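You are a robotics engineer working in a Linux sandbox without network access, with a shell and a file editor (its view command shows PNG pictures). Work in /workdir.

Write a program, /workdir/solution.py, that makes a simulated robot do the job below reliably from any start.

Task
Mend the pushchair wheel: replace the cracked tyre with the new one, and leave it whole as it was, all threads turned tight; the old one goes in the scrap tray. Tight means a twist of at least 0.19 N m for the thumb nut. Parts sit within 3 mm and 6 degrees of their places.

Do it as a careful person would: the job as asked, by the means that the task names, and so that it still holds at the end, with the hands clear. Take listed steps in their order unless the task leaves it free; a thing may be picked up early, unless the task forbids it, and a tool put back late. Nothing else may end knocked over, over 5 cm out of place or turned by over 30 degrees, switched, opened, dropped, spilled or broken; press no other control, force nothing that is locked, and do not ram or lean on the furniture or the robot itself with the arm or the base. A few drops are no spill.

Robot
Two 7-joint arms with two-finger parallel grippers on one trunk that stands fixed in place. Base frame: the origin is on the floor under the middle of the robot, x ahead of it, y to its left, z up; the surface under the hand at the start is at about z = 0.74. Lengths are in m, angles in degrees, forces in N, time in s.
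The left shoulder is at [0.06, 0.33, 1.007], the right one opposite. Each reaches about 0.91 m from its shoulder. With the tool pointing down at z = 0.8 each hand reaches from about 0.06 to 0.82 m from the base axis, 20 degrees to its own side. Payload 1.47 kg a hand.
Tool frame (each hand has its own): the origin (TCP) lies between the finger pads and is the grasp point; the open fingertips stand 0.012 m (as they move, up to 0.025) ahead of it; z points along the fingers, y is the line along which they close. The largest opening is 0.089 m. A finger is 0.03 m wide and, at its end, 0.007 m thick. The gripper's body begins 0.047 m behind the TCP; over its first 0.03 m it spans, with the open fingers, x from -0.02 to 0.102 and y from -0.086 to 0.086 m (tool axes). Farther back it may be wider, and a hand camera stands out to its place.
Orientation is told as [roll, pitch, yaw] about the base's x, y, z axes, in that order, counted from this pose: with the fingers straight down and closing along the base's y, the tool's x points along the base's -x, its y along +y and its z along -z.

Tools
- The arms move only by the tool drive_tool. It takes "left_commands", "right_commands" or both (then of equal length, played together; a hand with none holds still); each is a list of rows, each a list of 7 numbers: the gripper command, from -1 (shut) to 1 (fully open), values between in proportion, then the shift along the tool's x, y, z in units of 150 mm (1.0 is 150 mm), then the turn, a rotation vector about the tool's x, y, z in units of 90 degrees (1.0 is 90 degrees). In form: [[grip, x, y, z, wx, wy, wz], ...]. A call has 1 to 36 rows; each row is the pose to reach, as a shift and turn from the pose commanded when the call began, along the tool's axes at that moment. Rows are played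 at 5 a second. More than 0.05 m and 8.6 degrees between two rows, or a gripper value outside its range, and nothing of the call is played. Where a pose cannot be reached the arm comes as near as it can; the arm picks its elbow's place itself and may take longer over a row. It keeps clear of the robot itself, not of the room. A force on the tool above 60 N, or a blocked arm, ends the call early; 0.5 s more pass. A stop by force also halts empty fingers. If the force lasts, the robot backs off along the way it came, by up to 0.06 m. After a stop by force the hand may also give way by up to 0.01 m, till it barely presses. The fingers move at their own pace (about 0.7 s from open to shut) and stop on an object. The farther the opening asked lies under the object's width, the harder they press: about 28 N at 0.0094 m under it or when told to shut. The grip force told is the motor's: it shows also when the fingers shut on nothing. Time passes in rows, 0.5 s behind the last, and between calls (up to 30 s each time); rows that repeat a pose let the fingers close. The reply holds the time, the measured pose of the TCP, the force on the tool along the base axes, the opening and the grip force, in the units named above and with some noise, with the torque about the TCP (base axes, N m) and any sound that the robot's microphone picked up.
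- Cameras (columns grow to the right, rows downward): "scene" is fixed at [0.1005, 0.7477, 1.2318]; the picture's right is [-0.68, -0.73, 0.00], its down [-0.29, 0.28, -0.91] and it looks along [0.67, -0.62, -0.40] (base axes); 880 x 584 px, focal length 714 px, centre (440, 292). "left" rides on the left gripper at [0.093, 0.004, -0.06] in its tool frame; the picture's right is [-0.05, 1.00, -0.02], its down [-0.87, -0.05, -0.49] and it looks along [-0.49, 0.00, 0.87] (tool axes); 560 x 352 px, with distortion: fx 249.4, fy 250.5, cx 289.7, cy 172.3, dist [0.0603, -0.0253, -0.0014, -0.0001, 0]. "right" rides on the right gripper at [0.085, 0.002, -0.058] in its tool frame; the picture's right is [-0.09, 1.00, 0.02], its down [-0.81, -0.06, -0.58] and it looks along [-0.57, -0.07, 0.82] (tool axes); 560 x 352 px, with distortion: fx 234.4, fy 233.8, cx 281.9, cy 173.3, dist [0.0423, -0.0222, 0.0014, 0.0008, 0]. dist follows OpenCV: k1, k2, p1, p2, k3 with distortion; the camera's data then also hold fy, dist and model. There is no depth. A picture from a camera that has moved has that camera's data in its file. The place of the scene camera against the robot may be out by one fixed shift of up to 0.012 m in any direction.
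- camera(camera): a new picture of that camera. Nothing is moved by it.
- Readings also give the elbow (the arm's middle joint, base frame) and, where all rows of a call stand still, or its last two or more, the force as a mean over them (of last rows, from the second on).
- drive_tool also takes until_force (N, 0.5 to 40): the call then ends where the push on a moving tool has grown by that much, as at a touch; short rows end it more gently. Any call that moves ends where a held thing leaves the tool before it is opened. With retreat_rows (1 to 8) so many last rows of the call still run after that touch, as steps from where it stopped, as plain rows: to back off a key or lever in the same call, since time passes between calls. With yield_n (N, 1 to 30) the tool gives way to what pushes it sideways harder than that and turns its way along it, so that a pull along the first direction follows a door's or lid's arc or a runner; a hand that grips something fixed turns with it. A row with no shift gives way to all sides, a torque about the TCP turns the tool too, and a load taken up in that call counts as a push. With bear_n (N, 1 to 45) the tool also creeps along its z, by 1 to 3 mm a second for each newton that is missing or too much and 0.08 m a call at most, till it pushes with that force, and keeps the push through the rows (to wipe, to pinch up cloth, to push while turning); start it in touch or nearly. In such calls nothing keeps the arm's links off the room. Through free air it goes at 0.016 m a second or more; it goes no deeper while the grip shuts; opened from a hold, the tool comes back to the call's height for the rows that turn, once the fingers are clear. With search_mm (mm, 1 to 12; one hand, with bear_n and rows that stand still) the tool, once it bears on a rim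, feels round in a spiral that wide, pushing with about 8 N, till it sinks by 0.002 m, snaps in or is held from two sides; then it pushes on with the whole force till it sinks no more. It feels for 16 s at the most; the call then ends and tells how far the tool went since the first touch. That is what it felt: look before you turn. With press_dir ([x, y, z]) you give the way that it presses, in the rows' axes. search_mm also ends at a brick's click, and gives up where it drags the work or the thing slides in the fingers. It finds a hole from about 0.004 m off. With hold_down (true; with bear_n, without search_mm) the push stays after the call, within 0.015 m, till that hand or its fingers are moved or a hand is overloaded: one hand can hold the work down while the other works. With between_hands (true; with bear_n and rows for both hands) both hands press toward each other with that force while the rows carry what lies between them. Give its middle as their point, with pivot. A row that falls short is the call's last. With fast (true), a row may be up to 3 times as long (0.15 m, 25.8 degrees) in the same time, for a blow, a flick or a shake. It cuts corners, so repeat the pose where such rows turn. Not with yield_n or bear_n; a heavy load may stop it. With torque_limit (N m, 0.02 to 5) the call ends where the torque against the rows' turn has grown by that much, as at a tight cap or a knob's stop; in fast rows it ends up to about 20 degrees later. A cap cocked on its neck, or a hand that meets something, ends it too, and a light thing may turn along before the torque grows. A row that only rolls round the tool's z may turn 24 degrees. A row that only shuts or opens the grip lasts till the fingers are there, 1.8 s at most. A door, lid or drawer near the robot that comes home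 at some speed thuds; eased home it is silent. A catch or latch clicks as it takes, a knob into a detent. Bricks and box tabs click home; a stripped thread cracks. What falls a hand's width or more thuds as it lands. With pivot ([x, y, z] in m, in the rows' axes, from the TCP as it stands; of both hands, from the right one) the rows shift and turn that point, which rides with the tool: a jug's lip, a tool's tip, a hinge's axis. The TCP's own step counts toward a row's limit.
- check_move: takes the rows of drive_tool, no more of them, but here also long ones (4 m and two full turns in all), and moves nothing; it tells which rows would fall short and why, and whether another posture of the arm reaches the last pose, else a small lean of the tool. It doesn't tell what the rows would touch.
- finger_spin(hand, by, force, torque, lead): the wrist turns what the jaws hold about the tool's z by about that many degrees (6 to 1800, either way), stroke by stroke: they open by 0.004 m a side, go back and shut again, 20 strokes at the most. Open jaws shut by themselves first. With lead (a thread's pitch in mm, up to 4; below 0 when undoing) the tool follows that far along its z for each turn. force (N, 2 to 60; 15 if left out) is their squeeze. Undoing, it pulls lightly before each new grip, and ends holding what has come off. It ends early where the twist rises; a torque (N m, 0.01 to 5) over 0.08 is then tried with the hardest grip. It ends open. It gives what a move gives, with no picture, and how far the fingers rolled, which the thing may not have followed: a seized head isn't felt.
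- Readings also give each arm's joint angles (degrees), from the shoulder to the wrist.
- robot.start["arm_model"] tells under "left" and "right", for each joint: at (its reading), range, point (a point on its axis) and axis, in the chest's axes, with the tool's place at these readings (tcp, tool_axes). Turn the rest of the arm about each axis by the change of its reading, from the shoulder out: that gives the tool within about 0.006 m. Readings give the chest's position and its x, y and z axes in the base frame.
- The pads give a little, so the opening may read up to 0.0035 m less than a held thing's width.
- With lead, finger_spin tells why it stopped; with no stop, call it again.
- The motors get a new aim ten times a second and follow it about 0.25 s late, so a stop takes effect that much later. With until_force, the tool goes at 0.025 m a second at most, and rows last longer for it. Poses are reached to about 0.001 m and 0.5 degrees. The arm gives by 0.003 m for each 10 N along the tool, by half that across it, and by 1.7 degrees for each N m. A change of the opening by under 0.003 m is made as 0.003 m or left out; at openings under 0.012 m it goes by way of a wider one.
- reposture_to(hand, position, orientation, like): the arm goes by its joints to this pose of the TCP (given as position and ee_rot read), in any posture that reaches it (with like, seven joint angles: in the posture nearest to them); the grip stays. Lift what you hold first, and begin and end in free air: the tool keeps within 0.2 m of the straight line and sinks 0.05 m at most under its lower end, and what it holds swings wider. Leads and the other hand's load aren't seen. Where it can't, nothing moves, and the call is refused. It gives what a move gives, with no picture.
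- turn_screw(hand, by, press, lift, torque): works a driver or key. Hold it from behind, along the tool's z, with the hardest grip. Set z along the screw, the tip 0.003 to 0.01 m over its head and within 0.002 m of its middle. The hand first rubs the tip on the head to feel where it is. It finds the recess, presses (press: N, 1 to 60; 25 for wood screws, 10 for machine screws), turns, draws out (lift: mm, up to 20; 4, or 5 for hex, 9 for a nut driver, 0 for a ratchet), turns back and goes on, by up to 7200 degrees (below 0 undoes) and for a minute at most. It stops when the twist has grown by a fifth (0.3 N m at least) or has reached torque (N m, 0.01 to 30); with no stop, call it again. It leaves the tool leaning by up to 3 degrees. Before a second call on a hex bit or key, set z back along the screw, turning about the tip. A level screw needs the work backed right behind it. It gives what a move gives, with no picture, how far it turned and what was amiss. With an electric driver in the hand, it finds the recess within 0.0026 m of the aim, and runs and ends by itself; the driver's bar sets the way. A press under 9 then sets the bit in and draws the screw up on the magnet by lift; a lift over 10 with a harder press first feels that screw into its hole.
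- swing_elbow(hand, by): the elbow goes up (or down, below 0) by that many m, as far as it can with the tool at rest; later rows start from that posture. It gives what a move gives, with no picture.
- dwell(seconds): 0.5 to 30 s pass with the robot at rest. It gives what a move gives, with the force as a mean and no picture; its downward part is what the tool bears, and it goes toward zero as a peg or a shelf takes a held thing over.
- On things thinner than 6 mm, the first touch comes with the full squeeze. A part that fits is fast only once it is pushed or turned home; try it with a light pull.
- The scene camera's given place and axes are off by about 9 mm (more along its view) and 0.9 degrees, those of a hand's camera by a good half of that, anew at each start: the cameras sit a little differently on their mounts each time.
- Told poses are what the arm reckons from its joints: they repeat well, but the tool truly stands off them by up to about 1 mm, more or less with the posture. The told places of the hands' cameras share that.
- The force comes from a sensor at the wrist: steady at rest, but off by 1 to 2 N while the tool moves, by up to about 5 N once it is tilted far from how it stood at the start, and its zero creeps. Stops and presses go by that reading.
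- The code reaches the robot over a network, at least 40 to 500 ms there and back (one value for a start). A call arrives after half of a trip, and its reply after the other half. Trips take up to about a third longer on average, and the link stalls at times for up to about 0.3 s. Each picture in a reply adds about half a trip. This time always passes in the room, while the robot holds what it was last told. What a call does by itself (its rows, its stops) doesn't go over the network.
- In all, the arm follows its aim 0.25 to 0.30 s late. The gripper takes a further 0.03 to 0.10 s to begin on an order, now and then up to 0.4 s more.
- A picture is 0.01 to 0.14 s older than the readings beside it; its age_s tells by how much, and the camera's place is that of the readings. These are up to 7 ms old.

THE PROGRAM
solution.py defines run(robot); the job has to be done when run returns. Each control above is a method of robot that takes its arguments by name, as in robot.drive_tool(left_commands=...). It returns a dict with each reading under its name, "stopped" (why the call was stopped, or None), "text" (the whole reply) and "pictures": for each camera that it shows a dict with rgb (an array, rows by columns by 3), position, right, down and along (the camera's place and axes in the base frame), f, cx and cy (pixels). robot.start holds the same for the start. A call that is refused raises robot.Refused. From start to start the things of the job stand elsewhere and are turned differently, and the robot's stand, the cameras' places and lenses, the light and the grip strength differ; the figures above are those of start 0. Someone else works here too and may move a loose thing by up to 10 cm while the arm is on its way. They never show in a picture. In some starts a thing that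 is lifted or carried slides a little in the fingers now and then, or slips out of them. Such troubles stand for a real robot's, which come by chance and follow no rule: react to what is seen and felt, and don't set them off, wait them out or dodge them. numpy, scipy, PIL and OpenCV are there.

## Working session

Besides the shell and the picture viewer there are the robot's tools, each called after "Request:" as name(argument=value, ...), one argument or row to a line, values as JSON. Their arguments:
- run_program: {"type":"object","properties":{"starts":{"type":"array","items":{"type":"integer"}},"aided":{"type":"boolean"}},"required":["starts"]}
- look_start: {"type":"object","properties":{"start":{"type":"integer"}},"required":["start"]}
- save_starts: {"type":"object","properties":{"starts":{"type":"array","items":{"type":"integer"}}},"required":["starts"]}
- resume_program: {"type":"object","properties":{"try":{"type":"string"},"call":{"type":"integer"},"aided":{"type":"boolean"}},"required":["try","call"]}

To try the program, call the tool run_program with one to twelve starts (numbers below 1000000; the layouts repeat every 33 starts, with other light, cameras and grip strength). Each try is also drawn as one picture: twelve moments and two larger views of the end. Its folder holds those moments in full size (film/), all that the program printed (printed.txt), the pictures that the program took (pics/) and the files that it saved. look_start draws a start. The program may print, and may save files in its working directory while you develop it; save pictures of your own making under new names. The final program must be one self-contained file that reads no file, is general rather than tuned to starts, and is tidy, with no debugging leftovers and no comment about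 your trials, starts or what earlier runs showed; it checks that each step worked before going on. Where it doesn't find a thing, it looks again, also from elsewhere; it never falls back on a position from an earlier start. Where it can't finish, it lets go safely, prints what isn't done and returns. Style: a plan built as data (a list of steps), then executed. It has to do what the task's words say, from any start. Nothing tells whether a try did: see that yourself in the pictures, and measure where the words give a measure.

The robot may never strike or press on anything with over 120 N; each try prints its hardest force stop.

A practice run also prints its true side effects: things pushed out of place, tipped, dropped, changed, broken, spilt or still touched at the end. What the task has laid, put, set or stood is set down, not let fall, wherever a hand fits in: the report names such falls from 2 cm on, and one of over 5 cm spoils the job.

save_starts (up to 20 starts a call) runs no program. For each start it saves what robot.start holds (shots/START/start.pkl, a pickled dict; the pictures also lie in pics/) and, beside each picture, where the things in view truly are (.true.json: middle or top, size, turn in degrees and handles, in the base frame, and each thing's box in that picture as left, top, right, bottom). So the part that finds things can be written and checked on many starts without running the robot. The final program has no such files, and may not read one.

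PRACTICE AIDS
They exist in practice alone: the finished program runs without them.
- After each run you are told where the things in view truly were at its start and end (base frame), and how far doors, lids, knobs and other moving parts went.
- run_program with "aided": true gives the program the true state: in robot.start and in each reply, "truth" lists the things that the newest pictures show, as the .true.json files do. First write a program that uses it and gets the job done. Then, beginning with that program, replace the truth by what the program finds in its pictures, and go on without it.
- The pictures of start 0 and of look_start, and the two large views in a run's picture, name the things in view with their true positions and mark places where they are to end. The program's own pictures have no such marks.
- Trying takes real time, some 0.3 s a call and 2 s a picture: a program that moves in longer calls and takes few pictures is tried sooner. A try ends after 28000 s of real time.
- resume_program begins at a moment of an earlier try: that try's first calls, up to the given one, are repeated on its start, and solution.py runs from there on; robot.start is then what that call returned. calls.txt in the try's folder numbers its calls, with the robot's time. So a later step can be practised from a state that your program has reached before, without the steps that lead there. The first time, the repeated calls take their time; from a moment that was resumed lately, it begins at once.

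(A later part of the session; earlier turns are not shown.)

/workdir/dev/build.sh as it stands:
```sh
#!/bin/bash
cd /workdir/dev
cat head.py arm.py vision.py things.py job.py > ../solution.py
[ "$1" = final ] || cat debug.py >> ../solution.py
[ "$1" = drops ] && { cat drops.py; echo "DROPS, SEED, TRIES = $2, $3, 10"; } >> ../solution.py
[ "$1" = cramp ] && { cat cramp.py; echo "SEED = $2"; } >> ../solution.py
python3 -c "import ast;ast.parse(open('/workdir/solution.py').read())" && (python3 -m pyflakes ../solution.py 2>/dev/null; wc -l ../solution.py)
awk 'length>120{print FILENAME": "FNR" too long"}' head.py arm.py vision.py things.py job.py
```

Request:
run_program(
  starts=[112,113,114,115,116,117,118,119,120,121,122,123],
)

```text
start 112: the program ran to its end; ended at 1015 s after 355 calls; force stops 0; side effects: none; picture: runs/039_start112/film.png
truly, at the start (base frame, m): new tyre middle [0.498, 0.349, 0.762], turned 165.0 degrees; outer rim middle [0.662, 0.171, 0.823], turned -83.0 degrees; hub cap middle [0.662, 0.171, 0.86], turned -83.0 degrees; cracked tyre middle [0.662, 0.171, 0.806], turned -83.0 degrees; scrap top [0.734, -0.084, 0.751], turned -100.0 degrees
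truly, at the end (base frame, m): new tyre middle [0.661, 0.17, 0.806], turned -159.0 degrees; outer rim middle [0.662, 0.171, 0.823], turned -83.0 degrees; hub cap middle [0.663, 0.171, 0.86], turned -85.0 degrees; cracked tyre middle [0.737, -0.084, 0.766], turned 142.0 degrees; scrap top [0.735, -0.084, 0.751], turned -100.0 degrees
The wheel is mended, and the cracked tyre lies in the scrap tray.

start 113: the program ran to its end; ended at 897 s after 322 calls; force stops 0; side effects: none; picture: runs/039_start113/film.png
truly, at the start (base frame, m): new tyre middle [0.554, 0.37, 0.764], turned -75.0 degrees; outer rim middle [0.644, 0.162, 0.825], turned -81.0 degrees; hub cap middle [0.644, 0.162, 0.862], turned -81.0 degrees; cracked tyre middle [0.644, 0.162, 0.808], turned -81.0 degrees; scrap top [0.63, -0.107, 0.753], turned -70.0 degrees; scrap tray middle [0.63, -0.107, 0.763], turned -70.0 degrees
truly, at the end (base frame, m): new tyre middle [0.644, 0.162, 0.808], turned -44.0 degrees; outer rim middle [0.644, 0.162, 0.825], turned -81.0 degrees; hub cap middle [0.644, 0.162, 0.862], turned -81.0 degrees; cracked tyre middle [0.63, -0.107, 0.768], turned -42.0 degrees; scrap top [0.63, -0.107, 0.753], turned -70.0 degrees
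The wheel is mended, and the cracked tyre lies in the scrap tray.

start 114: the program ran to its end; ended at 939 s after 319 calls; force stops 0; side effects: none; picture: runs/039_start114/film.png
truly, at the start (base frame, m): new tyre middle [0.592, 0.326, 0.762], turned -85.0 degrees; outer rim middle [0.644, 0.146, 0.823], turned -85.0 degrees; hub cap middle [0.644, 0.146, 0.86], turned -85.0 degrees; cracked tyre middle [0.644, 0.146, 0.806], turned -85.0 degrees; scrap top [0.636, -0.054, 0.751], turned -111.0 degrees; scrap tray middle [0.636, -0.054, 0.761], turned -111.0 degrees
truly, at the end (base frame, m): new tyre middle [0.644, 0.147, 0.806], turned -51.0 degrees; outer rim middle [0.644, 0.147, 0.823], turned -87.0 degrees; hub cap middle [0.644, 0.146, 0.86], turned -84.0 degrees; cracked tyre middle [0.636, -0.054, 0.766], turned -71.0 degrees; scrap top [0.636, -0.054, 0.751], turned -111.0 degrees
Trying to fit the outer rim, turned as it was: the outer rim is no longer where it was
The wheel is mended, and the cracked tyre lies in the scrap tray.

start 115: the program ran to its end; ended at 958 s after 307 calls; force stops 0; side effects: none; picture: runs/039_start115/film.png
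truly, at the start (base frame, m): new tyre middle [0.655, -0.006, 0.751], turned -115.0 degrees; outer rim middle [0.625, 0.243, 0.812], turned -81.0 degrees; hub cap middle [0.625, 0.243, 0.849], turned -81.0 degrees; cracked tyre middle [0.625, 0.243, 0.795], turned -81.0 degrees; scrap top [0.603, 0.462, 0.74], turned -85.0 degrees; scrap tray middle [0.603, 0.462, 0.75], turned -85.0 degrees
truly, at the end (base frame, m): new tyre middle [0.625, 0.242, 0.795], turned -86.0 degrees; outer rim middle [0.625, 0.243, 0.812], turned -79.0 degrees; hub cap middle [0.625, 0.243, 0.849], turned -81.0 degrees; cracked tyre middle [0.606, 0.46, 0.755], turned 21.0 degrees; scrap top [0.603, 0.462, 0.74], turned -85.0 degrees
The wheel is mended, and the cracked tyre lies in the scrap tray.

start 116: the program ran to its end; ended at 866 s after 305 calls; force stops 0; side effects: none; picture: runs/039_start116/film.png
truly, at the start (base frame, m): new tyre middle [0.637, 0.371, 0.76], turned -25.0 degrees; outer rim middle [0.635, 0.159, 0.821], turned -92.0 degrees; hub cap middle [0.635, 0.159, 0.858], turned -92.0 degrees; cracked tyre middle [0.635, 0.159, 0.804], turned -92.0 degrees; scrap top [0.649, -0.067, 0.749], turned -73.0 degrees; scrap tray middle [0.649, -0.067, 0.759], turned -73.0 degrees
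truly, at the end (base frame, m): new tyre middle [0.634, 0.16, 0.804], turned -46.0 degrees; outer rim middle [0.635, 0.159, 0.821], turned -90.0 degrees; hub cap middle [0.635, 0.159, 0.858], turned -89.0 degrees; cracked tyre middle [0.651, -0.068, 0.764], turned -40.0 degrees; scrap top [0.649, -0.067, 0.749], turned -73.0 degrees
The wheel is mended, and the cracked tyre lies in the scrap tray.

start 117: the program ran to its end; ended at 910 s after 306 calls; force stops 0; side effects: none; picture: runs/039_start117/film.png
truly, at the start (base frame, m): inner rim middle [0.618, 0.084, 0.789], turned -89.0 degrees; new tyre middle [0.57, 0.314, 0.755], turned 42.0 degrees; outer rim middle [0.618, 0.084, 0.816], turned -89.0 degrees; hub cap middle [0.618, 0.084, 0.853], turned -89.0 degrees; cracked tyre middle [0.618, 0.084, 0.799], turned -89.0 degrees; scrap top [0.635, -0.138, 0.744], turned -89.0 degrees
truly, at the end (base frame, m): new tyre middle [0.619, 0.084, 0.799], turned 72.0 degrees; outer rim middle [0.619, 0.084, 0.816], turned -88.0 degrees; hub cap middle [0.618, 0.084, 0.853], turned -90.0 degrees; cracked tyre middle [0.637, -0.139, 0.759], turned -35.0 degrees; scrap top [0.636, -0.138, 0.744], turned -89.0 degrees
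The wheel is mended, and the cracked tyre lies in the scrap tray.

start 118: the program ran to its end; ended at 886 s after 305 calls; force stops 0; side effects: none; picture: runs/039_start118/film.png
truly, at the start (base frame, m): new tyre middle [0.631, 0.311, 0.751], turned -100.0 degrees; outer rim middle [0.658, 0.159, 0.812], turned -77.0 degrees; hub cap middle [0.658, 0.159, 0.849], turned -77.0 degrees; cracked tyre middle [0.658, 0.159, 0.795], turned -77.0 degrees; scrap top [0.681, -0.082, 0.74], turned -64.0 degrees
truly, at the end (base frame, m): new tyre middle [0.659, 0.159, 0.795], turned -115.0 degrees; outer rim middle [0.659, 0.159, 0.812], turned -77.0 degrees; hub cap middle [0.658, 0.159, 0.849], turned -77.0 degrees; cracked tyre middle [0.683, -0.081, 0.755], turned -45.0 degrees; scrap top [0.681, -0.082, 0.74], turned -64.0 degrees
The wheel is mended, and the cracked tyre lies in the scrap tray.

start 119: the program ran to its end; ended at 888 s after 304 calls; force stops 0; side effects: none; picture: runs/039_start119/film.png
truly, at the start (base frame, m): new tyre middle [0.702, 0.378, 0.756], turned -63.0 degrees; outer rim middle [0.695, 0.116, 0.817], turned -94.0 degrees; hub cap middle [0.695, 0.116, 0.854], turned -94.0 degrees; cracked tyre middle [0.695, 0.116, 0.8], turned -94.0 degrees; scrap top [0.661, -0.085, 0.745], turned -90.0 degrees; scrap tray middle [0.661, -0.085, 0.755], turned -90.0 degrees
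truly, at the end (base frame, m): new tyre middle [0.694, 0.116, 0.8], turned -96.0 degrees; outer rim middle [0.695, 0.116, 0.817], turned -94.0 degrees; hub cap middle [0.695, 0.116, 0.854], turned -94.0 degrees; cracked tyre middle [0.662, -0.086, 0.76], turned -59.0 degrees; scrap top [0.661, -0.085, 0.745], turned -90.0 degrees
The wheel is mended, and the cracked tyre lies in the scrap tray.

start 120: the program ran to its end; ended at 959 s after 307 calls; force stops 0; side effects: none; picture: runs/039_start120/film.png
truly, at the start (base frame, m): new tyre middle [0.503, -0.362, 0.752], turned 87.0 degrees; outer rim middle [0.609, -0.168, 0.813], turned -90.0 degrees; hub cap middle [0.609, -0.168, 0.85], turned -90.0 degrees; cracked tyre middle [0.609, -0.168, 0.796], turned -90.0 degrees; scrap top [0.558, 0.098, 0.741], turned -90.0 degrees; scrap tray middle [0.558, 0.098, 0.751], turned -90.0 degrees
truly, at the end (base frame, m): new tyre middle [0.609, -0.167, 0.796], turned 132.0 degrees; outer rim middle [0.609, -0.168, 0.813], turned -92.0 degrees; hub cap middle [0.609, -0.168, 0.85], turned -90.0 degrees; cracked tyre middle [0.56, 0.098, 0.756], turned -6.0 degrees; scrap top [0.558, 0.099, 0.741], turned -90.0 degrees
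The wheel is mended, and the cracked tyre lies in the scrap tray.

start 121: the program ran to its end; ended at 1091 s after 328 calls; force stops 0; side effects: none; picture: runs/039_start121/film.png
truly, at the start (base frame, m): new tyre middle [0.524, 0.265, 0.764], turned -76.0 degrees; outer rim middle [0.651, 0.073, 0.825], turned -85.0 degrees; hub cap middle [0.651, 0.073, 0.862], turned -85.0 degrees; cracked tyre middle [0.651, 0.073, 0.808], turned -85.0 degrees; scrap top [0.613, -0.151, 0.753], turned -129.0 degrees; scrap tray middle [0.613, -0.151, 0.763], turned -129.0 degrees
truly, at the end (base frame, m): new tyre middle [0.652, 0.072, 0.808], turned -90.0 degrees; outer rim middle [0.651, 0.072, 0.825], turned -84.0 degrees; hub cap middle [0.651, 0.073, 0.862], turned -84.0 degrees; cracked tyre middle [0.614, -0.15, 0.768], turned 127.0 degrees; scrap top [0.613, -0.151, 0.753], turned -129.0 degrees
Trying to take the outer rim off: the outer rim has slipped out of the fingers
Trying to put the cracked tyre in the scrap tray: the left arm did not arrive: the place is out of reach
Trying to fit the thumb nut and turn it tight: the left arm did not arrive: stopped in row 10 (left hand): the held thing left the tool; the commanded pose is now the measured one
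The wheel is mended, and the cracked tyre lies in the scrap tray.

start 122: the program ran to its end; ended at 902 s after 308 calls; force stops 0; side effects: none; picture: runs/039_start122/film.png
truly, at the start (base frame, m): new tyre middle [0.417, 0.393, 0.763], turned 149.0 degrees; outer rim middle [0.61, 0.267, 0.824], turned -82.0 degrees; hub cap middle [0.61, 0.267, 0.861], turned -82.0 degrees; cracked tyre middle [0.61, 0.267, 0.807], turned -82.0 degrees; scrap top [0.736, 0.001, 0.752], turned -52.0 degrees
truly, at the end (base frame, m): new tyre middle [0.611, 0.268, 0.807], turned 153.0 degrees; outer rim middle [0.611, 0.267, 0.824], turned -80.0 degrees; hub cap middle [0.61, 0.267, 0.861], turned -82.0 degrees; cracked tyre middle [0.737, 0.002, 0.767], turned 8.0 degrees; scrap top [0.736, 0.001, 0.752], turned -52.0 degrees
The wheel is mended, and the cracked tyre lies in the scrap tray.

start 123: the program ran to its end; ended at 982 s after 345 calls; force stops 0; side effects: none; picture: runs/039_start123/film.png
truly, at the start (base frame, m): new tyre middle [0.588, 0.523, 0.763], turned -142.0 degrees; outer rim middle [0.68, 0.298, 0.824], turned -79.0 degrees; hub cap middle [0.68, 0.298, 0.861], turned -79.0 degrees; cracked tyre middle [0.68, 0.298, 0.807], turned -79.0 degrees; scrap top [0.667, 0.066, 0.752], turned -111.0 degrees; scrap tray middle [0.667, 0.066, 0.762], turned -111.0 degrees
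truly, at the end (base frame, m): new tyre middle [0.681, 0.298, 0.807], turned -167.0 degrees; outer rim middle [0.68, 0.298, 0.824], turned -80.0 degrees; hub cap middle [0.68, 0.298, 0.861], turned -85.0 degrees; cracked tyre middle [0.668, 0.066, 0.767], turned -9.0 degrees; scrap top [0.667, 0.066, 0.752], turned -111.0 degrees
Trying to fit the spacer: the spacer is no longer where it was
Trying to fit the spacer: the spacer sat askew in the fingers
The wheel is mended, and the cracked tyre lies in the scrap tray.
```

View /workdir/runs/039_start121/film.png

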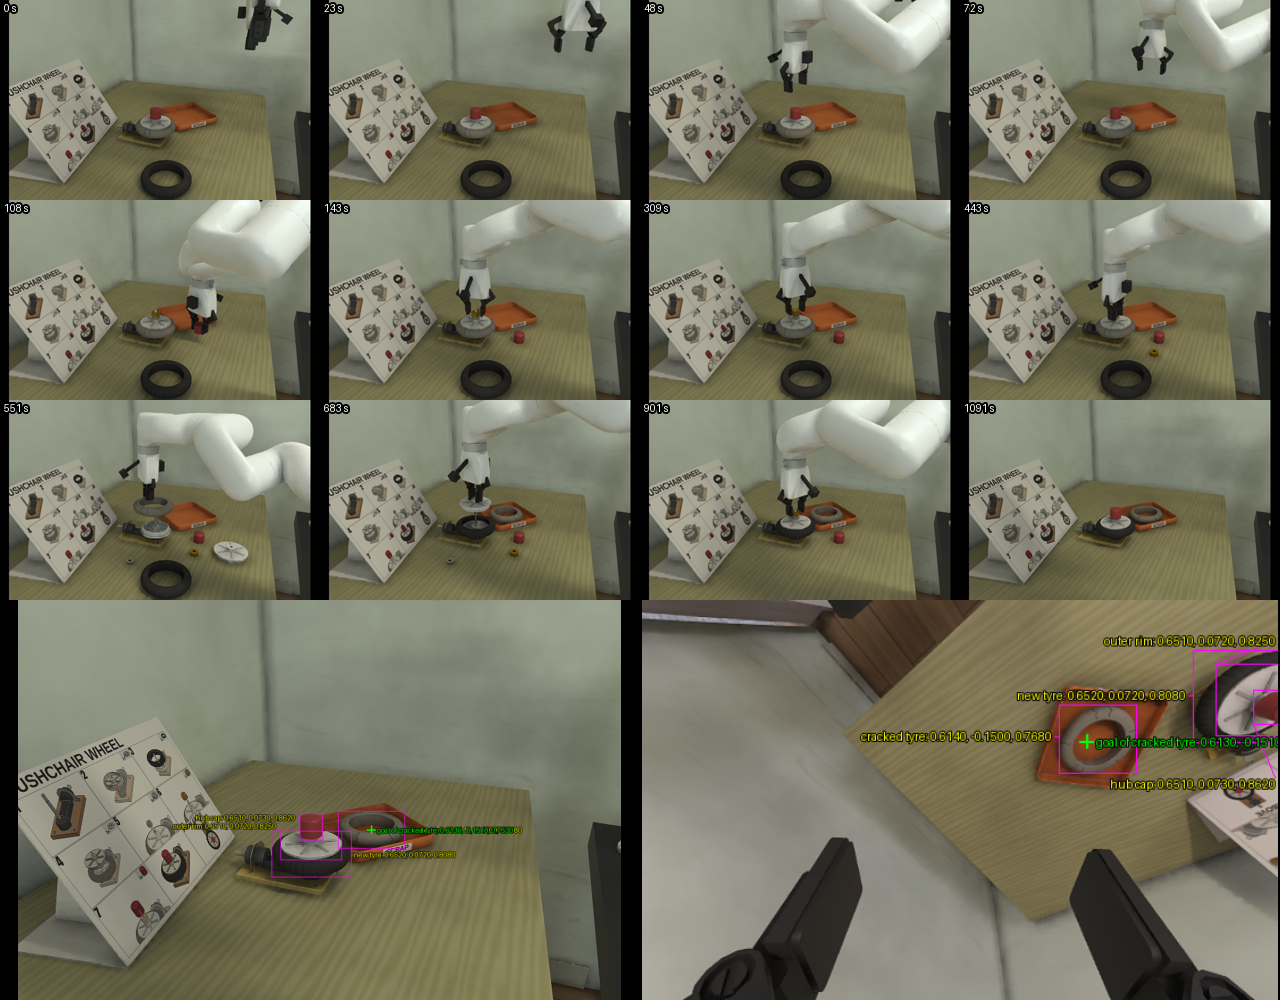

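```bash
cd /workdir && mkdir -p dev/bak7 && cp dev/{head,arm,vision,things,job}.py dev/bak7/ && cp solution.py dev/bak7/solution_final_039.py; ls runs/039_start121; cat runs/039_start121/printed.txt; grep -n -i "spin" runs/039_start121/calls.txt | head -30
```

```text
calls.txt
film
film.png
pics
printed.txt
solution.py
Trying to take the outer rim off: the outer rim has slipped out of the fingers
Trying to put the cracked tyre in the scrap tray: the left arm did not arrive: the place is out of reach
Trying to fit the thumb nut and turn it tight: the left arm did not arrive: stopped in row 10 (left hand): the held thing left the tool; the commanded pose is now the measured one
The wheel is mended, and the cracked tyre lies in the scrap tray.
62:62 178.6 s finger_spin
65:65 243.4 s finger_spin
68:68 309.1 s finger_spin
71:71 319.6 s finger_spin
72:72 377.4 s finger_spin
75:75 388.1 s finger_spin
76:76 398.5 s finger_spin
282:282 900.9 s finger_spin
285:285 963.9 s finger_spin
288:288 990.3 s finger_spin
291:291 1004.1 s finger_spin
```

```bash
cd /workdir/dev && cat debug.py && ./build.sh && cat tr ctx && sed -n 120,175p ../runs/039_start121/calls.txt
```

```text
# ---------------------------------------------------------------- DEBUG (not in the final file)
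from scipy.spatial import cKDTree
import pickle as _pickle, traceback as _tb, time as _time
np.set_printoptions(suppress=True, precision=1, linewidth=200)
_T = {}; _N = [0]; _J = []; _LAST = [None]; _EL = {}
_NAME = {'spacer': 'axle spacer'}
def _now(): return _J[0].arm.readings['time'] if _J else 0
def _log(*a):
    with open('log.txt', 'a') as f: print('[%4.0f]' % _now(), *a, file=f)
def _terr(part, foot, axes):
    t = _T.get(_NAME.get(part.name, part.name))
    if not t: return ''
    if foot is None: return 'true %s tilt %s' % ((t['centre'] - _J[0].hub) * 1000, t['tilt'])
    return 'err %s tilt %s yaw %s' % ((foot + part.height / 2 * axes[:, 2] - t['centre']) * 1000, t['tilt'], t['yaw'])
def _look(self):
    arm = self.arm
    r = self.robot.camera(camera=arm.side)
    for t in r.get('truth') or []: _T[t['name']] = t
    pic = r['pictures'][arm.side]
    tag = [f.name for f in _tb.extract_stack() if f.name not in ('_look', 'w', '<genexpr>', 'views_of')][-1]
    _pickle.dump({'tag': tag, 'cam': arm.side, 'pic': pic, 'place': arm.place, 'axes': arm.axes, 'gap': arm.gap, 'truth': dict(_T), 'z0': self.table,
                  'now': [t['name'] for t in r.get('truth') or []], 'poses': {p.name: tuple(s) for p, s in self.poses.items()}, 'tray': self.tray and tuple(self.tray),
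                  'hub': self.hub, 'mount': arm.mount, 'hold': self.hold and (self.hold.part.name, self.hold.foot, self.hold.axes)}, open('v%03d_%s.pkl' % (_N[0], tag), 'wb'))
    _N[0] += 1
    return View(pic, (arm.place, arm.axes, arm.gap), arm.mount)
Job.look = _look
def _after(cls, name, fn):
    old = getattr(cls, name)
    def w(self, *a, **k):
        t = _time.process_time(); r = old(self, *a, **k); _LAST[0] = _time.process_time() - t; fn(self, r, *a, **k); return r
    setattr(cls, name, w)
def _init(self, r, robot):
    _J.append(self)
    for t in robot.start.get('truth') or []: _T[t['name']] = t
_after(Job, '__init__', _init)
def _call(self, r, control, **k):
    e = self.read('elbow'); o = abs(e[1])
    if o > max(_EL.get(self.side, 0) + 0.02, 0.42): _EL[self.side] = o; _log('ELBOW', self.side, e * 100, self.read('joint angles'), self.place * 100)
    ex = [x for x in r['text'].split('\n') if x and not x.startswith(('left_', 'right_', 'time', 'chest', 'truth', 'stops so far')) and 'joints allow' not in x]
    if control == 'swing_elbow': return _log('swing')
    if 'work_free' in [f.name for f in _tb.extract_stack()] or control != 'drive_tool' or 'bear_n' in k or [x for x in ex if 'push on the tool' not in x and 'grew' not in x and 'hardest' not in x and not x.startswith('stopped in row')]:
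        _log(control, [q for q in k if 'commands' not in q and control == 'drive_tool'], ex, 'p', (self.place - _J[0].hub) * 1000, 'yaw %.0f' % self.yaw, 'F', self.read('contact_force'), 'gap %.1f' % (self.gap * 1000))
_after(Arm, 'call', _call)
_after(Arm, 'feel_down', lambda s, r, low, *a, **k: _log('feel', r, 'rel', (s.place - low) * 1000, 'h %.1f' % (1000 * (s.place[2] - _J[0].table)), 'F', s.read('contact_force'), 'gap %.1f' % (s.gap * 1000)))
def _seen(name):
    def f(s, r, v, p, *a):
        p = p if isinstance(p, Part) else CAP
        _log('v%03d' % (_N[0] - 1), name, p.name, bool(r.share), '%.2f' % r.share, *(((r.foot - s.hub) * 1000, 'lean %.1f' % lean(r.axes)) if r.share else ()), _terr(p, r.foot, r.axes), '(%.0fs)' % _LAST[0] if _LAST[0] > 1.5 else '')
    _after(Job, name, f)
for _n in ('spot_standing', 'spot_again', 'spot_leaning', 'spot_lying', 'spot_propped', 'spot_on_rim', 'tell_ends'): _seen(_n)
_after(Job, 'spot_tray', lambda s, r, *a: _log('v%03d' % (_N[0] - 1), 'tray', r, *(('%.2f' % s.tray.share, (s.tray.foot - s.hub) * 1000, 'scrap' in _T and (s.tray.foot - _T['scrap']['top'])[:2] * 1000) if r else ())))
_fp = fit_pose; _SH = []
def fit_pose(*a, **k):
    r = _fp(*a, **k); _SH.append(r.share); return r
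_ch = Job.check_hold
def _check(s):
    del _SH[:]; r = _ch(s); x, y, z = TOOL_DOWN @ s.hold.axes[:, 2]
    _log('v%03d' % (_N[0] - 1), 'hold', s.hold.part.name, r, '%.2f/%.2f' % (_SH[0], max(_SH)), s.hold.foot * 1000, 'lean', np.degrees([y, np.arctan2(x, z)]), 'gap %.1f' % (s.arm.gap * 1000), _terr(s.hold.part, *s.held_pose()))
    return r
Job.check_hold = _check
_after(Job, 'reach_for', lambda s, r, p: _log('v%03d' % (_N[0] - 1), 'between', p.name, '%.2f' % _SH[-1]))
_after(Job, 'roomiest', lambda s, r, p, h: _log('roomiest', p.name, (r[0] - s.hub) * 1000, np.array(r[1]) - [0, 0, s.arm.azimuth(r[0])]))
_after(Job, 'calibrate', lambda s, r, *a: _log('cal', s.arm.side, r[0] * 1000, s.arm.mount[:3] * 1000, np.degrees(s.arm.mount[3:]), 'hub cap' in _T and (r[0] - [*_T['hub cap']['centre'][:2], _T['new tyre']['foot_top_z'][0]]) * 1000))
def _map(s, r):
    n = 101; im = np.clip(s.map.room * 3000, 0, 255).reshape(n, n); im = np.dstack([im] * 3).astype(np.uint8)
    im.reshape(-1, 3)[cKDTree(s.map.cells[:, :2]).query(s.map.clutter[:, :2])[1]] = (0, 0, 255); cv2.imwrite('map.png', cv2.resize(im[::-1, ::-1], None, fx=3, fy=3, interpolation=cv2.INTER_NEAREST))
_after(Job, 'survey', _map)
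_att = attempt
def attempt(job, title, action, *a):
    _log('==', title)
    def act(job, *a):
        try: (getattr(Job, action.__name__, action) if action.__name__ != 'w' else action)(job, *a)
        except BaseException as e:
            _log('TROUBLE', e, [f.name for f in _tb.extract_tb(e.__traceback__) if f.name not in ('w', 'act', 'move', 'play', '_play')]); raise
    return _att(job, title, act, *a)
_after(Job, 'inspect_rim', lambda s, r, v: _log('spokes %.1f' % bearing(s.poses[RIM].axes[:, 0]), _T.get('outer rim', {}).get('yaw'), 'lip %.2f' % _SH[-1]))
1666 ../solution.py
#!/bin/bash
for d in /workdir/runs/$1_*; do echo -n "-- ${d##*start}:"; grep TROUBLE $d/log.txt | grep -v purpose | sed 's/.*TROUBLE //; s/\[.*//; s/the //g; s/arm did not arrive: //; s/stopped in row [0-9]* ([a-z]* hand)//' | cut -c1-50 | uniq -c | head -${2:-12} | tr '\n' ';' | sed 's/  */ /g'; echo; done
#!/bin/bash
# ctx run pattern before after [width]
grep -m1 -B$3 -A$4 "$2" /workdir/runs/$1/log.txt | sed 's/array//g; s/  */ /g; s/; the commanded pose is now the measured one//; s/ (the readings are from after the stop)//; s/approached as far as the arm can: //' | grep -v '\] swing\|lift the hand\|sort the arms' | cut -c1-${5:-190}
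120 491.0 s drive_tool
121 493.6 s drive_tool
122 494.1 s camera
123 498.0 s drive_tool
124 498.5 s camera
125 500.0 s drive_tool
126 502.7 s drive_tool
127 504.3 s drive_tool
128 505.7 s drive_tool
129 507.4 s swing_elbow
130 509.2 s drive_tool
131 511.1 s drive_tool
132 511.6 s camera
133 514.8 s drive_tool
134 515.4 s camera
135 518.8 s drive_tool
136 519.4 s camera
137 522.7 s drive_tool
138 523.2 s camera
139 524.9 s drive_tool
140 528.3 s drive_tool
141 532.8 s drive_tool
142 534.0 s drive_tool
143 534.6 s camera
144 537.4 s drive_tool
145 538.8 s drive_tool
146 547.0 s drive_tool
147 548.6 s drive_tool
148 550.8 s drive_tool
149 552.3 s drive_tool
150 555.3 s reposture_to
151 557.1 s drive_tool
152 562.6 s drive_tool
153 563.0 s camera
154 568.5 s drive_tool
155 570.6 s drive_tool
156 571.1 s camera
157 572.3 s camera
158 573.8 s drive_tool
159 579.0 s drive_tool
160 580.3 s drive_tool
161 580.8 s camera
162 581.6 s camera
163 583.6 s drive_tool
164 588.5 s drive_tool
165 589.9 s drive_tool
166 592.2 s drive_tool
167 593.8 s swing_elbow
168 599.0 s drive_tool
169 601.0 s drive_tool
170 601.5 s camera
171 604.0 s drive_tool
172 604.5 s camera
173 608.5 s drive_tool
174 608.9 s camera
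175 611.3 s drive_tool
```

Request:
run_program(
  starts=[121,123,124,125,126,127,128,129,130,131,132,133],
)

```text
start 121: the program ran to its end; ended at 1053 s after 318 calls; force stops 0; side effects: none; picture: runs/040_start121/film.png
truly, at the start (base frame, m): new tyre middle [0.524, 0.265, 0.764], turned -76.0 degrees; outer rim middle [0.651, 0.073, 0.825], turned -85.0 degrees; hub cap middle [0.651, 0.073, 0.862], turned -85.0 degrees; cracked tyre middle [0.651, 0.073, 0.808], turned -85.0 degrees; scrap top [0.613, -0.151, 0.753], turned -129.0 degrees; scrap tray middle [0.613, -0.151, 0.763], turned -129.0 degrees
truly, at the end (base frame, m): new tyre middle [0.651, 0.073, 0.808], turned -95.0 degrees; outer rim middle [0.651, 0.072, 0.825], turned -85.0 degrees; hub cap middle [0.651, 0.073, 0.862], turned -84.0 degrees; cracked tyre middle [0.614, -0.15, 0.768], turned 127.0 degrees; scrap top [0.613, -0.151, 0.753], turned -129.0 degrees
Trying to take the spacer off: the left arm did not arrive: stopped in row 14 (left hand): the held thing left the tool; the commanded pose is now the measured one
Trying to put the cracked tyre in the scrap tray: the left arm did not arrive: the place is out of reach
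The wheel is mended, and the cracked tyre lies in the scrap tray.

start 123: the program ran to its end; ended at 918 s after 307 calls; force stops 0; side effects: none; picture: runs/040_start123/film.png
truly, at the start (base frame, m): new tyre middle [0.588, 0.523, 0.763], turned -142.0 degrees; outer rim middle [0.68, 0.298, 0.824], turned -79.0 degrees; hub cap middle [0.68, 0.298, 0.861], turned -79.0 degrees; cracked tyre middle [0.68, 0.298, 0.807], turned -79.0 degrees; scrap top [0.667, 0.066, 0.752], turned -111.0 degrees; scrap tray middle [0.667, 0.066, 0.762], turned -111.0 degrees
truly, at the end (base frame, m): new tyre middle [0.679, 0.298, 0.807], turned -166.0 degrees; outer rim middle [0.681, 0.298, 0.824], turned -77.0 degrees; hub cap middle [0.68, 0.298, 0.861], turned -82.0 degrees; cracked tyre middle [0.668, 0.067, 0.767], turned -1.0 degrees; scrap top [0.667, 0.066, 0.752], turned -111.0 degrees
The wheel is mended, and the cracked tyre lies in the scrap tray.

start 124: the program ran to its end; ended at 1021 s after 352 calls; force stops 0; side effects: none; picture: runs/040_start124/film.png
truly, at the start (base frame, m): inner rim middle [0.663, 0.064, 0.784], turned -98.0 degrees; new tyre middle [0.711, 0.214, 0.75], turned 176.0 degrees; outer rim middle [0.663, 0.064, 0.811], turned -98.0 degrees; hub cap middle [0.663, 0.064, 0.848], turned -98.0 degrees; cracked tyre middle [0.663, 0.064, 0.794], turned -98.0 degrees; scrap top [0.622, -0.213, 0.739], turned -120.0 degrees
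truly, at the end (base frame, m): inner rim middle [0.663, 0.064, 0.784], turned -98.0 degrees; new tyre middle [0.663, 0.064, 0.794], turned -89.0 degrees; outer rim middle [0.663, 0.064, 0.811], turned -97.0 degrees; hub cap middle [0.663, 0.064, 0.848], turned -98.0 degrees; cracked tyre middle [0.625, -0.216, 0.754], turned -14.0 degrees; scrap top [0.622, -0.213, 0.739], turned -120.0 degrees
Trying to fit the outer rim, turned as it was: the outer rim is no longer where it was
The wheel is mended, and the cracked tyre lies in the scrap tray.

start 125: the program ran to its end; ended at 949 s after 358 calls; force stops 0; side effects: none; picture: runs/040_start125/film.png
truly, at the start (base frame, m): new tyre middle [0.702, -0.42, 0.749], turned -152.0 degrees; outer rim middle [0.675, -0.169, 0.81], turned -88.0 degrees; hub cap middle [0.675, -0.169, 0.847], turned -88.0 degrees; cracked tyre middle [0.675, -0.169, 0.793], turned -88.0 degrees; scrap top [0.598, 0.1, 0.738], turned -89.0 degrees
truly, at the end (base frame, m): new tyre middle [0.674, -0.169, 0.793], turned -133.0 degrees; outer rim middle [0.674, -0.169, 0.81], turned -89.0 degrees; hub cap middle [0.675, -0.169, 0.847], turned -88.0 degrees; cracked tyre middle [0.6, 0.099, 0.753], turned 71.0 degrees; scrap top [0.598, 0.1, 0.738], turned -89.0 degrees
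Trying to put the cracked tyre in the scrap tray: the cracked tyre caught on something
Trying to put the cracked tyre in the scrap tray: the cracked tyre caught on something
Trying to fit the outer rim, turned as it was: the right arm did not arrive: stopped in row 10 (right hand): the held thing left the tool; the commanded pose is now the measured one
The wheel is mended, and the cracked tyre lies in the scrap tray.

start 126: the program ran to its end; ended at 888 s after 314 calls; force stops 0; side effects: none; picture: runs/040_start126/film.png
truly, at the start (base frame, m): new tyre middle [0.657, -0.451, 0.746], turned 45.0 degrees; outer rim middle [0.682, -0.165, 0.807], turned -85.0 degrees; hub cap middle [0.682, -0.165, 0.844], turned -85.0 degrees; cracked tyre middle [0.682, -0.165, 0.79], turned -85.0 degrees; scrap top [0.717, 0.047, 0.735], turned -58.0 degrees
truly, at the end (base frame, m): new tyre middle [0.682, -0.166, 0.79], turned 70.0 degrees; outer rim middle [0.682, -0.166, 0.807], turned -85.0 degrees; hub cap middle [0.682, -0.165, 0.844], turned -85.0 degrees; cracked tyre middle [0.718, 0.045, 0.75], turned -28.0 degrees; scrap top [0.717, 0.047, 0.735], turned -58.0 degrees
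The wheel is mended, and the cracked tyre lies in the scrap tray.

start 127: the program ran to its end; ended at 1035 s after 349 calls; force stops 0; side effects: none; picture: runs/040_start127/film.png
truly, at the start (base frame, m): inner rim middle [0.637, 0.284, 0.799], turned -77.0 degrees; new tyre middle [0.455, 0.457, 0.765], turned -34.0 degrees; outer rim middle [0.637, 0.284, 0.826], turned -77.0 degrees; hub cap middle [0.637, 0.284, 0.862], turned -77.0 degrees; cracked tyre middle [0.637, 0.284, 0.809], turned -77.0 degrees; scrap top [0.654, 0.004, 0.754], turned -79.0 degrees; scrap tray middle [0.654, 0.004, 0.764], turned -79.0 degrees
truly, at the end (base frame, m): inner rim middle [0.636, 0.284, 0.799], turned -78.0 degrees; new tyre middle [0.637, 0.285, 0.808], turned -16.0 degrees; outer rim middle [0.636, 0.284, 0.825], turned -77.0 degrees; hub cap middle [0.637, 0.284, 0.862], turned -78.0 degrees; cracked tyre middle [0.656, 0.003, 0.769], turned -32.0 degrees; scrap top [0.655, 0.004, 0.754], turned -79.0 degrees
Trying to fit the thumb nut and turn it tight: the thumb nut is no longer where it was
Trying to fit the thumb nut and turn it tight: the thumb nut sat askew in the fingers
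The wheel is mended, and the cracked tyre lies in the scrap tray.

start 128: the program ran to its end; ended at 973 s after 305 calls; force stops 0; side effects: none; picture: runs/040_start128/film.png
truly, at the start (base frame, m): new tyre middle [0.624, -0.414, 0.754], turned -41.0 degrees; outer rim middle [0.616, -0.144, 0.815], turned -87.0 degrees; hub cap middle [0.616, -0.144, 0.852], turned -87.0 degrees; cracked tyre middle [0.616, -0.144, 0.798], turned -87.0 degrees; scrap top [0.578, 0.06, 0.743], turned -107.0 degrees; scrap tray middle [0.578, 0.06, 0.753], turned -107.0 degrees
truly, at the end (base frame, m): new tyre middle [0.616, -0.143, 0.798], turned -16.0 degrees; outer rim middle [0.616, -0.144, 0.815], turned -88.0 degrees; hub cap middle [0.616, -0.144, 0.852], turned -87.0 degrees; cracked tyre middle [0.581, 0.058, 0.758], turned -20.0 degrees; scrap top [0.578, 0.06, 0.743], turned -107.0 degrees
Trying to unscrew the thumb nut: the thumb nut has slipped out of the fingers
The wheel is mended, and the cracked tyre lies in the scrap tray.

start 129: the program ran to its end; ended at 1065 s after 327 calls; force stops 0; side effects: none; picture: runs/040_start129/film.png
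truly, at the start (base frame, m): new tyre middle [0.642, -0.486, 0.763], turned -96.0 degrees; outer rim middle [0.679, -0.168, 0.824], turned -96.0 degrees; hub cap middle [0.679, -0.168, 0.861], turned -96.0 degrees; cracked tyre middle [0.679, -0.168, 0.807], turned -96.0 degrees; scrap top [0.663, 0.004, 0.752], turned -65.0 degrees
truly, at the end (base frame, m): inner rim middle [0.678, -0.168, 0.797], turned -95.0 degrees; new tyre middle [0.679, -0.169, 0.807], turned 82.0 degrees; outer rim middle [0.679, -0.168, 0.824], turned -97.0 degrees; hub cap middle [0.679, -0.168, 0.861], turned -94.0 degrees; cracked tyre middle [0.665, 0.004, 0.767], turned 49.0 degrees; scrap top [0.663, 0.004, 0.752], turned -65.0 degrees
Trying to fit the spacer: the spacer is no longer where it was
The wheel is mended, and the cracked tyre lies in the scrap tray.

start 130: the program ran to its end; ended at 926 s after 304 calls; force stops 0; side effects: none; picture: runs/040_start130/film.png
truly, at the start (base frame, m): inner rim middle [0.63, 0.131, 0.798], turned -90.0 degrees; new tyre middle [0.535, 0.273, 0.764], turned 131.0 degrees; outer rim middle [0.63, 0.131, 0.825], turned -90.0 degrees; hub cap middle [0.63, 0.131, 0.862], turned -90.0 degrees; cracked tyre middle [0.63, 0.131, 0.808], turned -90.0 degrees; scrap top [0.584, -0.053, 0.753], turned -101.0 degrees
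truly, at the end (base frame, m): inner rim middle [0.63, 0.131, 0.798], turned -89.0 degrees; new tyre middle [0.631, 0.131, 0.808], turned 171.0 degrees; outer rim middle [0.63, 0.131, 0.825], turned -89.0 degrees; hub cap middle [0.63, 0.131, 0.862], turned -91.0 degrees; cracked tyre middle [0.585, -0.056, 0.768], turned -76.0 degrees; scrap top [0.584, -0.053, 0.753], turned -101.0 degrees
The wheel is mended, and the cracked tyre lies in the scrap tray.

start 131: the program ran to its end; ended at 959 s after 344 calls; force stops 0; side effects: none; picture: runs/040_start131/film.png
truly, at the start (base frame, m): inner rim middle [0.676, 0.166, 0.784], turned -85.0 degrees; new tyre middle [0.658, 0.445, 0.75], turned 48.0 degrees; outer rim middle [0.676, 0.166, 0.811], turned -85.0 degrees; hub cap middle [0.676, 0.166, 0.848], turned -85.0 degrees; cracked tyre middle [0.676, 0.166, 0.794], turned -85.0 degrees; scrap top [0.738, -0.103, 0.739], turned -85.0 degrees; scrap tray middle [0.738, -0.103, 0.749], turned -85.0 degrees
truly, at the end (base frame, m): inner rim middle [0.676, 0.165, 0.784], turned -86.0 degrees; new tyre middle [0.676, 0.165, 0.794], turned 170.0 degrees; outer rim middle [0.676, 0.166, 0.811], turned -84.0 degrees; hub cap middle [0.676, 0.166, 0.848], turned -86.0 degrees; cracked tyre middle [0.74, -0.102, 0.754], turned 88.0 degrees; scrap top [0.738, -0.103, 0.739], turned -85.0 degrees
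The wheel is mended, and the cracked tyre lies in the scrap tray.

start 132: the program ran to its end; ended at 903 s after 325 calls; force stops 0; side effects: none; picture: runs/040_start132/film.png
truly, at the start (base frame, m): new tyre middle [0.57, 0.428, 0.755], turned 1.0 degrees; outer rim middle [0.648, 0.264, 0.816], turned -79.0 degrees; hub cap middle [0.648, 0.264, 0.853], turned -79.0 degrees; cracked tyre middle [0.648, 0.264, 0.799], turned -79.0 degrees; scrap top [0.689, 0.015, 0.744], turned -80.0 degrees; scrap tray middle [0.689, 0.015, 0.754], turned -80.0 degrees
truly, at the end (base frame, m): new tyre middle [0.647, 0.265, 0.799], turned 35.0 degrees; outer rim middle [0.648, 0.264, 0.816], turned -78.0 degrees; hub cap middle [0.648, 0.264, 0.853], turned -60.0 degrees; cracked tyre middle [0.69, 0.016, 0.759], turned -38.0 degrees; scrap top [0.689, 0.015, 0.744], turned -80.0 degrees
Trying to pull the hub cap off: the hub cap has slipped out of the fingers
The wheel is mended, and the cracked tyre lies in the scrap tray.

start 133: the program ran to its end; ended at 873 s after 303 calls; force stops 0; side effects: none; picture: runs/040_start133/film.png
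truly, at the start (base frame, m): new tyre middle [0.775, 0.555, 0.745], turned -38.0 degrees; outer rim middle [0.621, 0.285, 0.806], turned -81.0 degrees; hub cap middle [0.621, 0.285, 0.843], turned -81.0 degrees; cracked tyre middle [0.621, 0.285, 0.789], turned -81.0 degrees; scrap top [0.603, 0.082, 0.734], turned -72.0 degrees; scrap tray middle [0.603, 0.082, 0.744], turned -72.0 degrees
truly, at the end (base frame, m): new tyre middle [0.621, 0.285, 0.789], turned -51.0 degrees; outer rim middle [0.621, 0.286, 0.806], turned -80.0 degrees; hub cap middle [0.621, 0.285, 0.843], turned -78.0 degrees; cracked tyre middle [0.603, 0.083, 0.749], turned -50.0 degrees; scrap top [0.603, 0.082, 0.734], turned -72.0 degrees
Trying to take the outer rim off: the outer rim has slipped out of the fingers
The wheel is mended, and the cracked tyre lies in the scrap tray.
```

```bash
cd /workdir/dev && ./ctx 040_start121 "out of reach" 12 8 260; echo; ./ctx 040_start125 "caught on" 8 36 230
```

```text
[ 475] feel True rel [ 1.6 -0.5 24.6] h 48.6 F [-0.2 -0.1 0.7] gap 28.1
[ 480] v034 spot_standing outer rim True 0.99 [-266.8 -20. 0.1] lean 0.0 
[ 480] spokes 73.2 None lip 0.29
[ 480] == put the cracked tyre in the scrap tray
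[ 484] v035 tray True 0.99 [ -38.6 -222. 0. ] False
[ 488] v036 spot_standing cracked tyre True 0.81 [ 0.1 -0.3 43.4] lean 0.6 
[ 488] roomiest cracked tyre [ 41.9 -40.6 90.9] [ 2.2 0.7 -108.4]
[ 498] feel False rel [-0. -0.1 -1. ] h 106.8 F [-0.5 -0.3 -0.2] gap 38.8
[ 500] v037 spot_standing cracked tyre True 0.72 [-0.5 -0.2 44. ] lean 0.3 
[ 503] v037 between cracked tyre 0.40
[ 513] drive_tool ['until_force'] [] p [ 52.5 -51.2 125. ] yaw -134 F [-0.5 -0.3 -1.5] gap 22.4
[ 515] drive_tool ['until_force'] [] p [ 56. -54.3 125.4] yaw -134 F [-0.5 -0.4 -1.5] gap 22.4
[ 517] drive_tool [] ['left hand out of reach, row 5 (row 5: the arm is stretched; short by 0.006 m and 0.0 degrees)'] p [ 55.5 -54.1 168.3] yaw -134 F [ 0.1 -0.4 -1.5] gap 22.4
[ 517] TROUBLE the left arm did not arrive: the place is out of reach ['scrap', 'take', 'pick_with', 'pick', 'rise']
[ 518] drive_tool ['until_force'] ['left hand out of reach, row 1 (row 1: the arm is stretched; short by 0.009 m and 0.0 degrees)'] p [ 53.6 -52.8 176.9] yaw -133 F [-0.2 -0.3 -1.3] gap 22.4
[ 521] reposture_to [] [] p [-291. 259. 500.2] yaw -133 F [ 0. -0.4 -1.6] gap 22.4
[ 524] == put the cracked tyre in the scrap tray
[ 530] v038 tray True 0.99 [ -38.6 -222. 0. ] False

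[ 408] == put the cracked tyre in the scrap tray
[ 411] v036 tray True 0.98 [-75.2 266.3 0. ] False
[ 414] v037 spot_standing cracked tyre True 0.86 [-0.3 -0.6 43. ] lean 0.7 
[ 414] roomiest cracked tyre [24.8 52.5 90.5] [ 0. -0. -43.8]
[ 421] feel False rel [ 0.3 0.3 -0.2] h 107.4 F [-0.1 0.1 0.8] gap 41.3
[ 422] v038 spot_standing cracked tyre True 0.69 [-1.3 0.2 43.9] lean 0.5 
[ 424] v038 between cracked tyre 0.61
[ 429] drive_tool ['until_force'] ["stopped in row 18 (right hand): the force on the tool changed by as much as was asked; the commanded pose now lies on the row's line, as far along as the tool got"] p [ 25.3 52.5 108. ] yaw -25 
[ 434] TROUBLE the cracked tyre caught on something ['scrap', 'take', 'pick_with', 'pick']
[ 436] == put the cracked tyre in the scrap tray
[ 438] v039 tray True 0.98 [-75.4 266.3 0. ] False
[ 442] v040 spot_standing cracked tyre True 0.87 [ 0.6 -0.1 43.3] lean 0.6 
[ 442] roomiest cracked tyre [-57.9 5.3 90.8] [ 0. 0. -112.]
[ 449] feel False rel [-0.3 0.4 -0.5] h 107.3 F [-0.3 -0.2 0.6] gap 39.7
[ 450] v041 spot_standing cracked tyre True 0.79 [ 0.7 -1.2 43.5] lean 0.5 
[ 452] v041 between cracked tyre 0.44
[ 457] drive_tool ['until_force'] ["stopped in row 13 (right hand): the force on the tool changed by as much as was asked; the commanded pose now lies on the row's line, as far along as the tool got"] p [-58.2 4.6 102.7] yaw -95 F
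[ 462] TROUBLE the cracked tyre caught on something ['scrap', 'take', 'pick_with', 'pick']
[ 464] == put the cracked tyre in the scrap tray
[ 467] v042 tray True 0.98 [-75.3 266.4 0. ] False
[ 470] v043 spot_standing cracked tyre True 0.85 [ 1. -1.9 43.2] lean 0.8 
[ 470] roomiest cracked tyre [26.2 51.2 90.7] [ -0. 0. -223.8]
[ 480] feel False rel [ 0.1 0. -0.3] h 107.4 F [-0.3 0.1 0.9] gap 39.7
[ 481] v044 spot_standing cracked tyre True 0.74 [-0.3 -1.7 43.5] lean 0.2 
[ 484] v044 between cracked tyre 0.41
[ 492] drive_tool ['until_force'] [] p [ 31.6 66.1 124.5] yaw -205 F [-0.1 0.2 -0.8] gap 21.6
[ 494] drive_tool ['until_force'] [] p [ 34.2 70. 125. ] yaw -205 F [-0.1 0.1 -0.9] gap 21.6
[ 496] v045 hold cracked tyre True 0.46/0.80 [-0.2 58.9 44. ] lean [-2.8 0.7] gap 21.6 
[ 502] v046 tray True 0.98 [-75.3 266.4 0. ] False
[ 502] roomiest cracked tyre [-113.5 224.5 50.8] [ -2.8 -0.7 -79.2]
[ 506] v047 hold cracked tyre True 0.80/0.81 [-0.3 59.1 43.9] lean [-3.2 0.8] gap 21.6 
[ 506] v048 tray True 0.98 [-75.3 266.4 0. ] False
[ 512] feel False rel [ 0. -0.6 -0.1] h 91.0 F [-0.1 0.4 -0.5] gap 21.6
[ 513] v049 tray False
[ 513] v050 hold cracked tyre True 0.83/0.83 [-0.3 59.3 43.7] lean [-3.1 0.7] gap 21.6 
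[ 519] feel True rel [ 0.5 0.3 25.9] h 51.8 F [ 0. 0.3 -0.6] gap 21.6
[ 525] v051 tray True 0.98 [-75.2 266.7 0. ] False
[ 527] v052 spot_standing cracked tyre True 0.98 [-75.2 267.1 3.5] lean 0.0 
[ 527] == fit the new tyre
```

```bash
cd /workdir/dev && for d in ../runs/040_*; do echo -n "${d##*start}: "; (grep "roomiest cracked" $d/log.txt | head -1; grep "roomiest new" $d/log.txt | tail -1) | sed 's/.*roomiest//; s/  */ /g' | tr '\n' ' '; echo; done; diff bak6/job.py job.py | grep -n -A12 -B3 "def obstacles\|cramped" | head -70; grep -n -A14 "def obstacles" bak6/job.py;  grep -n -A10 "def hand_underside" bak6/arm.py; cat oj.py
```

```text
121:  cracked tyre [ 41.9 -40.6 90.9] [ 2.2 0.7 -108.4]  new tyre [57.5 -3.3 95.6] [ 2.3 -1.1 -71.6] 
123:  cracked tyre [-26.2 51.6 91.1] [ 0. 0. -154.9]  new tyre [-52.4 -25.8 91.4] [ -1. -0.5 -57.1] 
124:  cracked tyre [-16.2 55.7 90.9] [ 0. 0. -144.1]  new tyre [ 15.4 -55.7 94.3] [ -0.5 -0.5 -316.3] 
125:  cracked tyre [24.8 52.5 90.5] [ 0. -0. -43.8]  new tyre [-42.7 -39.1 92.7] [ -3. 0.6 -57.4] 
126:  cracked tyre [-33.1 47.5 91. ] [ 0. 0. -165.1]  new tyre [-42. -40.5 91.1] [ -2.7 -0.1 -57.3] 
127:  cracked tyre [-15.5 56.1 91. ] [ 0. 0. -165.7]  new tyre [23.2 51.9 93. ] [ 3.1 -0.4 -25.1] 
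128:  cracked tyre [-49.5 30.3 91.2] [ 0. 0. -144.7]  new tyre [-39.4 -41.9 91.6] [ -2.2 0.6 -57.1] 
129:  cracked tyre [-4.6 57.9 90.7] [ 0. -0. -15.1]  new tyre [56.4 14.4 94.1] [ -1.7 -0.1 -270. ] 
130:  cracked tyre [-29.8 49.8 91.2] [ 0. 0. -133.9]  new tyre [29.3 51.4 91.2] [ -0.3 0.1 -15.4] 
131:  cracked tyre [-47.9 33.4 90.9] [ 0. 0. -112.]  new tyre [ 57. -14.7 91.8] [ -0.5 -0.4 -270. ] 
132:  cracked tyre [-23.3 53.3 91.3] [ 0. 0. -155.2]  new tyre [16.3 56.5 91.6] [ 0.6 -0.1 -15.5] 
133:  cracked tyre [-33.8 47.5 91.1] [ 0. 0. -144.9]  new tyre [-54.1 -24. 91.6] [ 0.3 -0.6 -56.8] 
70----
71->             room = room_at(place + underside @ tool_axes(angles).T, drums)
72-313c337
73:<             return drawback + 1e4 * cramped + twisted / 200 + stretched + 15 * failures
74----
75:>             return drawback + 1e4 * cramped + twisted / 200 + stretched + 40 * failures
76-354c378
77-<         x, y, z = TOOL_DOWN @ self.hold.axes[:, 2] if righted else UP
78----
79->         x, y, z = TOOL_DOWN @ self.hold.axes[:, 2] if righted and not self.hold.by_faces else UP
80-416c440,443
81-<         """The hand's poses that reach under the wheel, or take a toppled part so that it can be tipped upright."""
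82----
83->         """The hand's poses that reach under the wheel, or take a toppled part.
84-> 
85->         That is best held across its width, to be tipped upright. By its faces it can only be moved into the open.
86->         """
87-420c447
282:    def obstacles(self, but=None):
283-        """Upright drums round all that stands on the table, as rows of x, y, top and radius."""
284-        drums = [(*(self.hub + top * UP), radius) for top, radius in STAND]
285-        drums += [(*(self.tray.foot + self.tray.axes @ point), 0.003) for point in TRAY_SHAPE.points]
286-        drums += [(*(pose.foot + max(part.shape.circles)[1] * UP), part.radius)
287-                  for part, pose in self.poses.items() if part is not but]
288-        return np.array(drums + [(*point, 0.006) for point in self.map.clutter])
289-
290-    def yaws(self, place):
291-        """The yaws that the wrist allows at a place."""
292-        return self.arm.azimuth(place) + np.arange(-350, 0, 10)
293-
294-    def roomiest(self, part, choices):
295-        """The place and angles that leave the hand most room while it handles this part."""
296-        drums, underside = self.obstacles(but=part), hand_underside(part.opening)
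18:def hand_underside(gap):
19-    """Points on the fingertips, the knuckles, the gripper's body, its camera and the wrist, in the tool's axes."""
20-    fingers = [(x, side * (gap / 2 + outer), z) for x in np.linspace(-0.015, 0.015, 5) for side in (-1, 1)
21-               for outer, z in ((0, 0.025), (0.012, 0.025), (0.03, -0.015), (0.045, -0.015))]
22-    body = [(x, y, -0.045) for x in np.linspace(-0.025, 0.06, 5) for y in np.linspace(-0.086, 0.086, 9)]
23-    camera = [(x, y, -0.04) for x in (0.08, 0.1, 0.12) for y in np.linspace(-0.04, 0.04, 5)]
24-    return np.vstack([fingers + body + camera] + [ring(0.045, z, 8) for z in (-0.09, -0.13, -0.17)])
25-
26-
27-class Arm:
28-    """One arm, moved to poses in the base frame: a place and [roll, pitch, yaw], the yaw unwrapped."""
"""offline Job from a pickle"""
import sys; sys.path.insert(0,'/workdir/dev')
from crops import *
import tv, time
exec(open('/workdir/dev/job.py').read(), tv.__dict__)
from tv import *
PARTS={p.name:p for p in (CAP,NUT,SPACER,RIM,OLD_TYRE,NEW_TYRE)}
def oj(run,n):
    v=ld(F(run,n)); d=v.d; v.remount(d['mount']); j=Job.__new__(Job); j.hub=d['hub']; j.tray=Sighting(*d['tray'])
    j.poses={PARTS[k]:Sighting(*s) for k,s in d['poses'].items()}; j.arms=[Arm.__new__(Arm) for _ in SHOULDERS]; j.arm=j.arms[0]
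    for a,s in zip(j.arms,SHOULDERS): a.shoulder=SHOULDERS[s]; a.caution=0; a.hold=None
    return j,v
def show(j,v,p,s):
    t=v.d['truth'].get({'spacer':'axle spacer'}.get(p.name,p.name))
    return 'none' if not s.share else '%.2f lean %.0f/%s err %s'%(s.share,lean(s.axes),t['tilt'],((s.foot+p.height/2*s.axes[:,2]-t['centre'])*1000).round(1))
```

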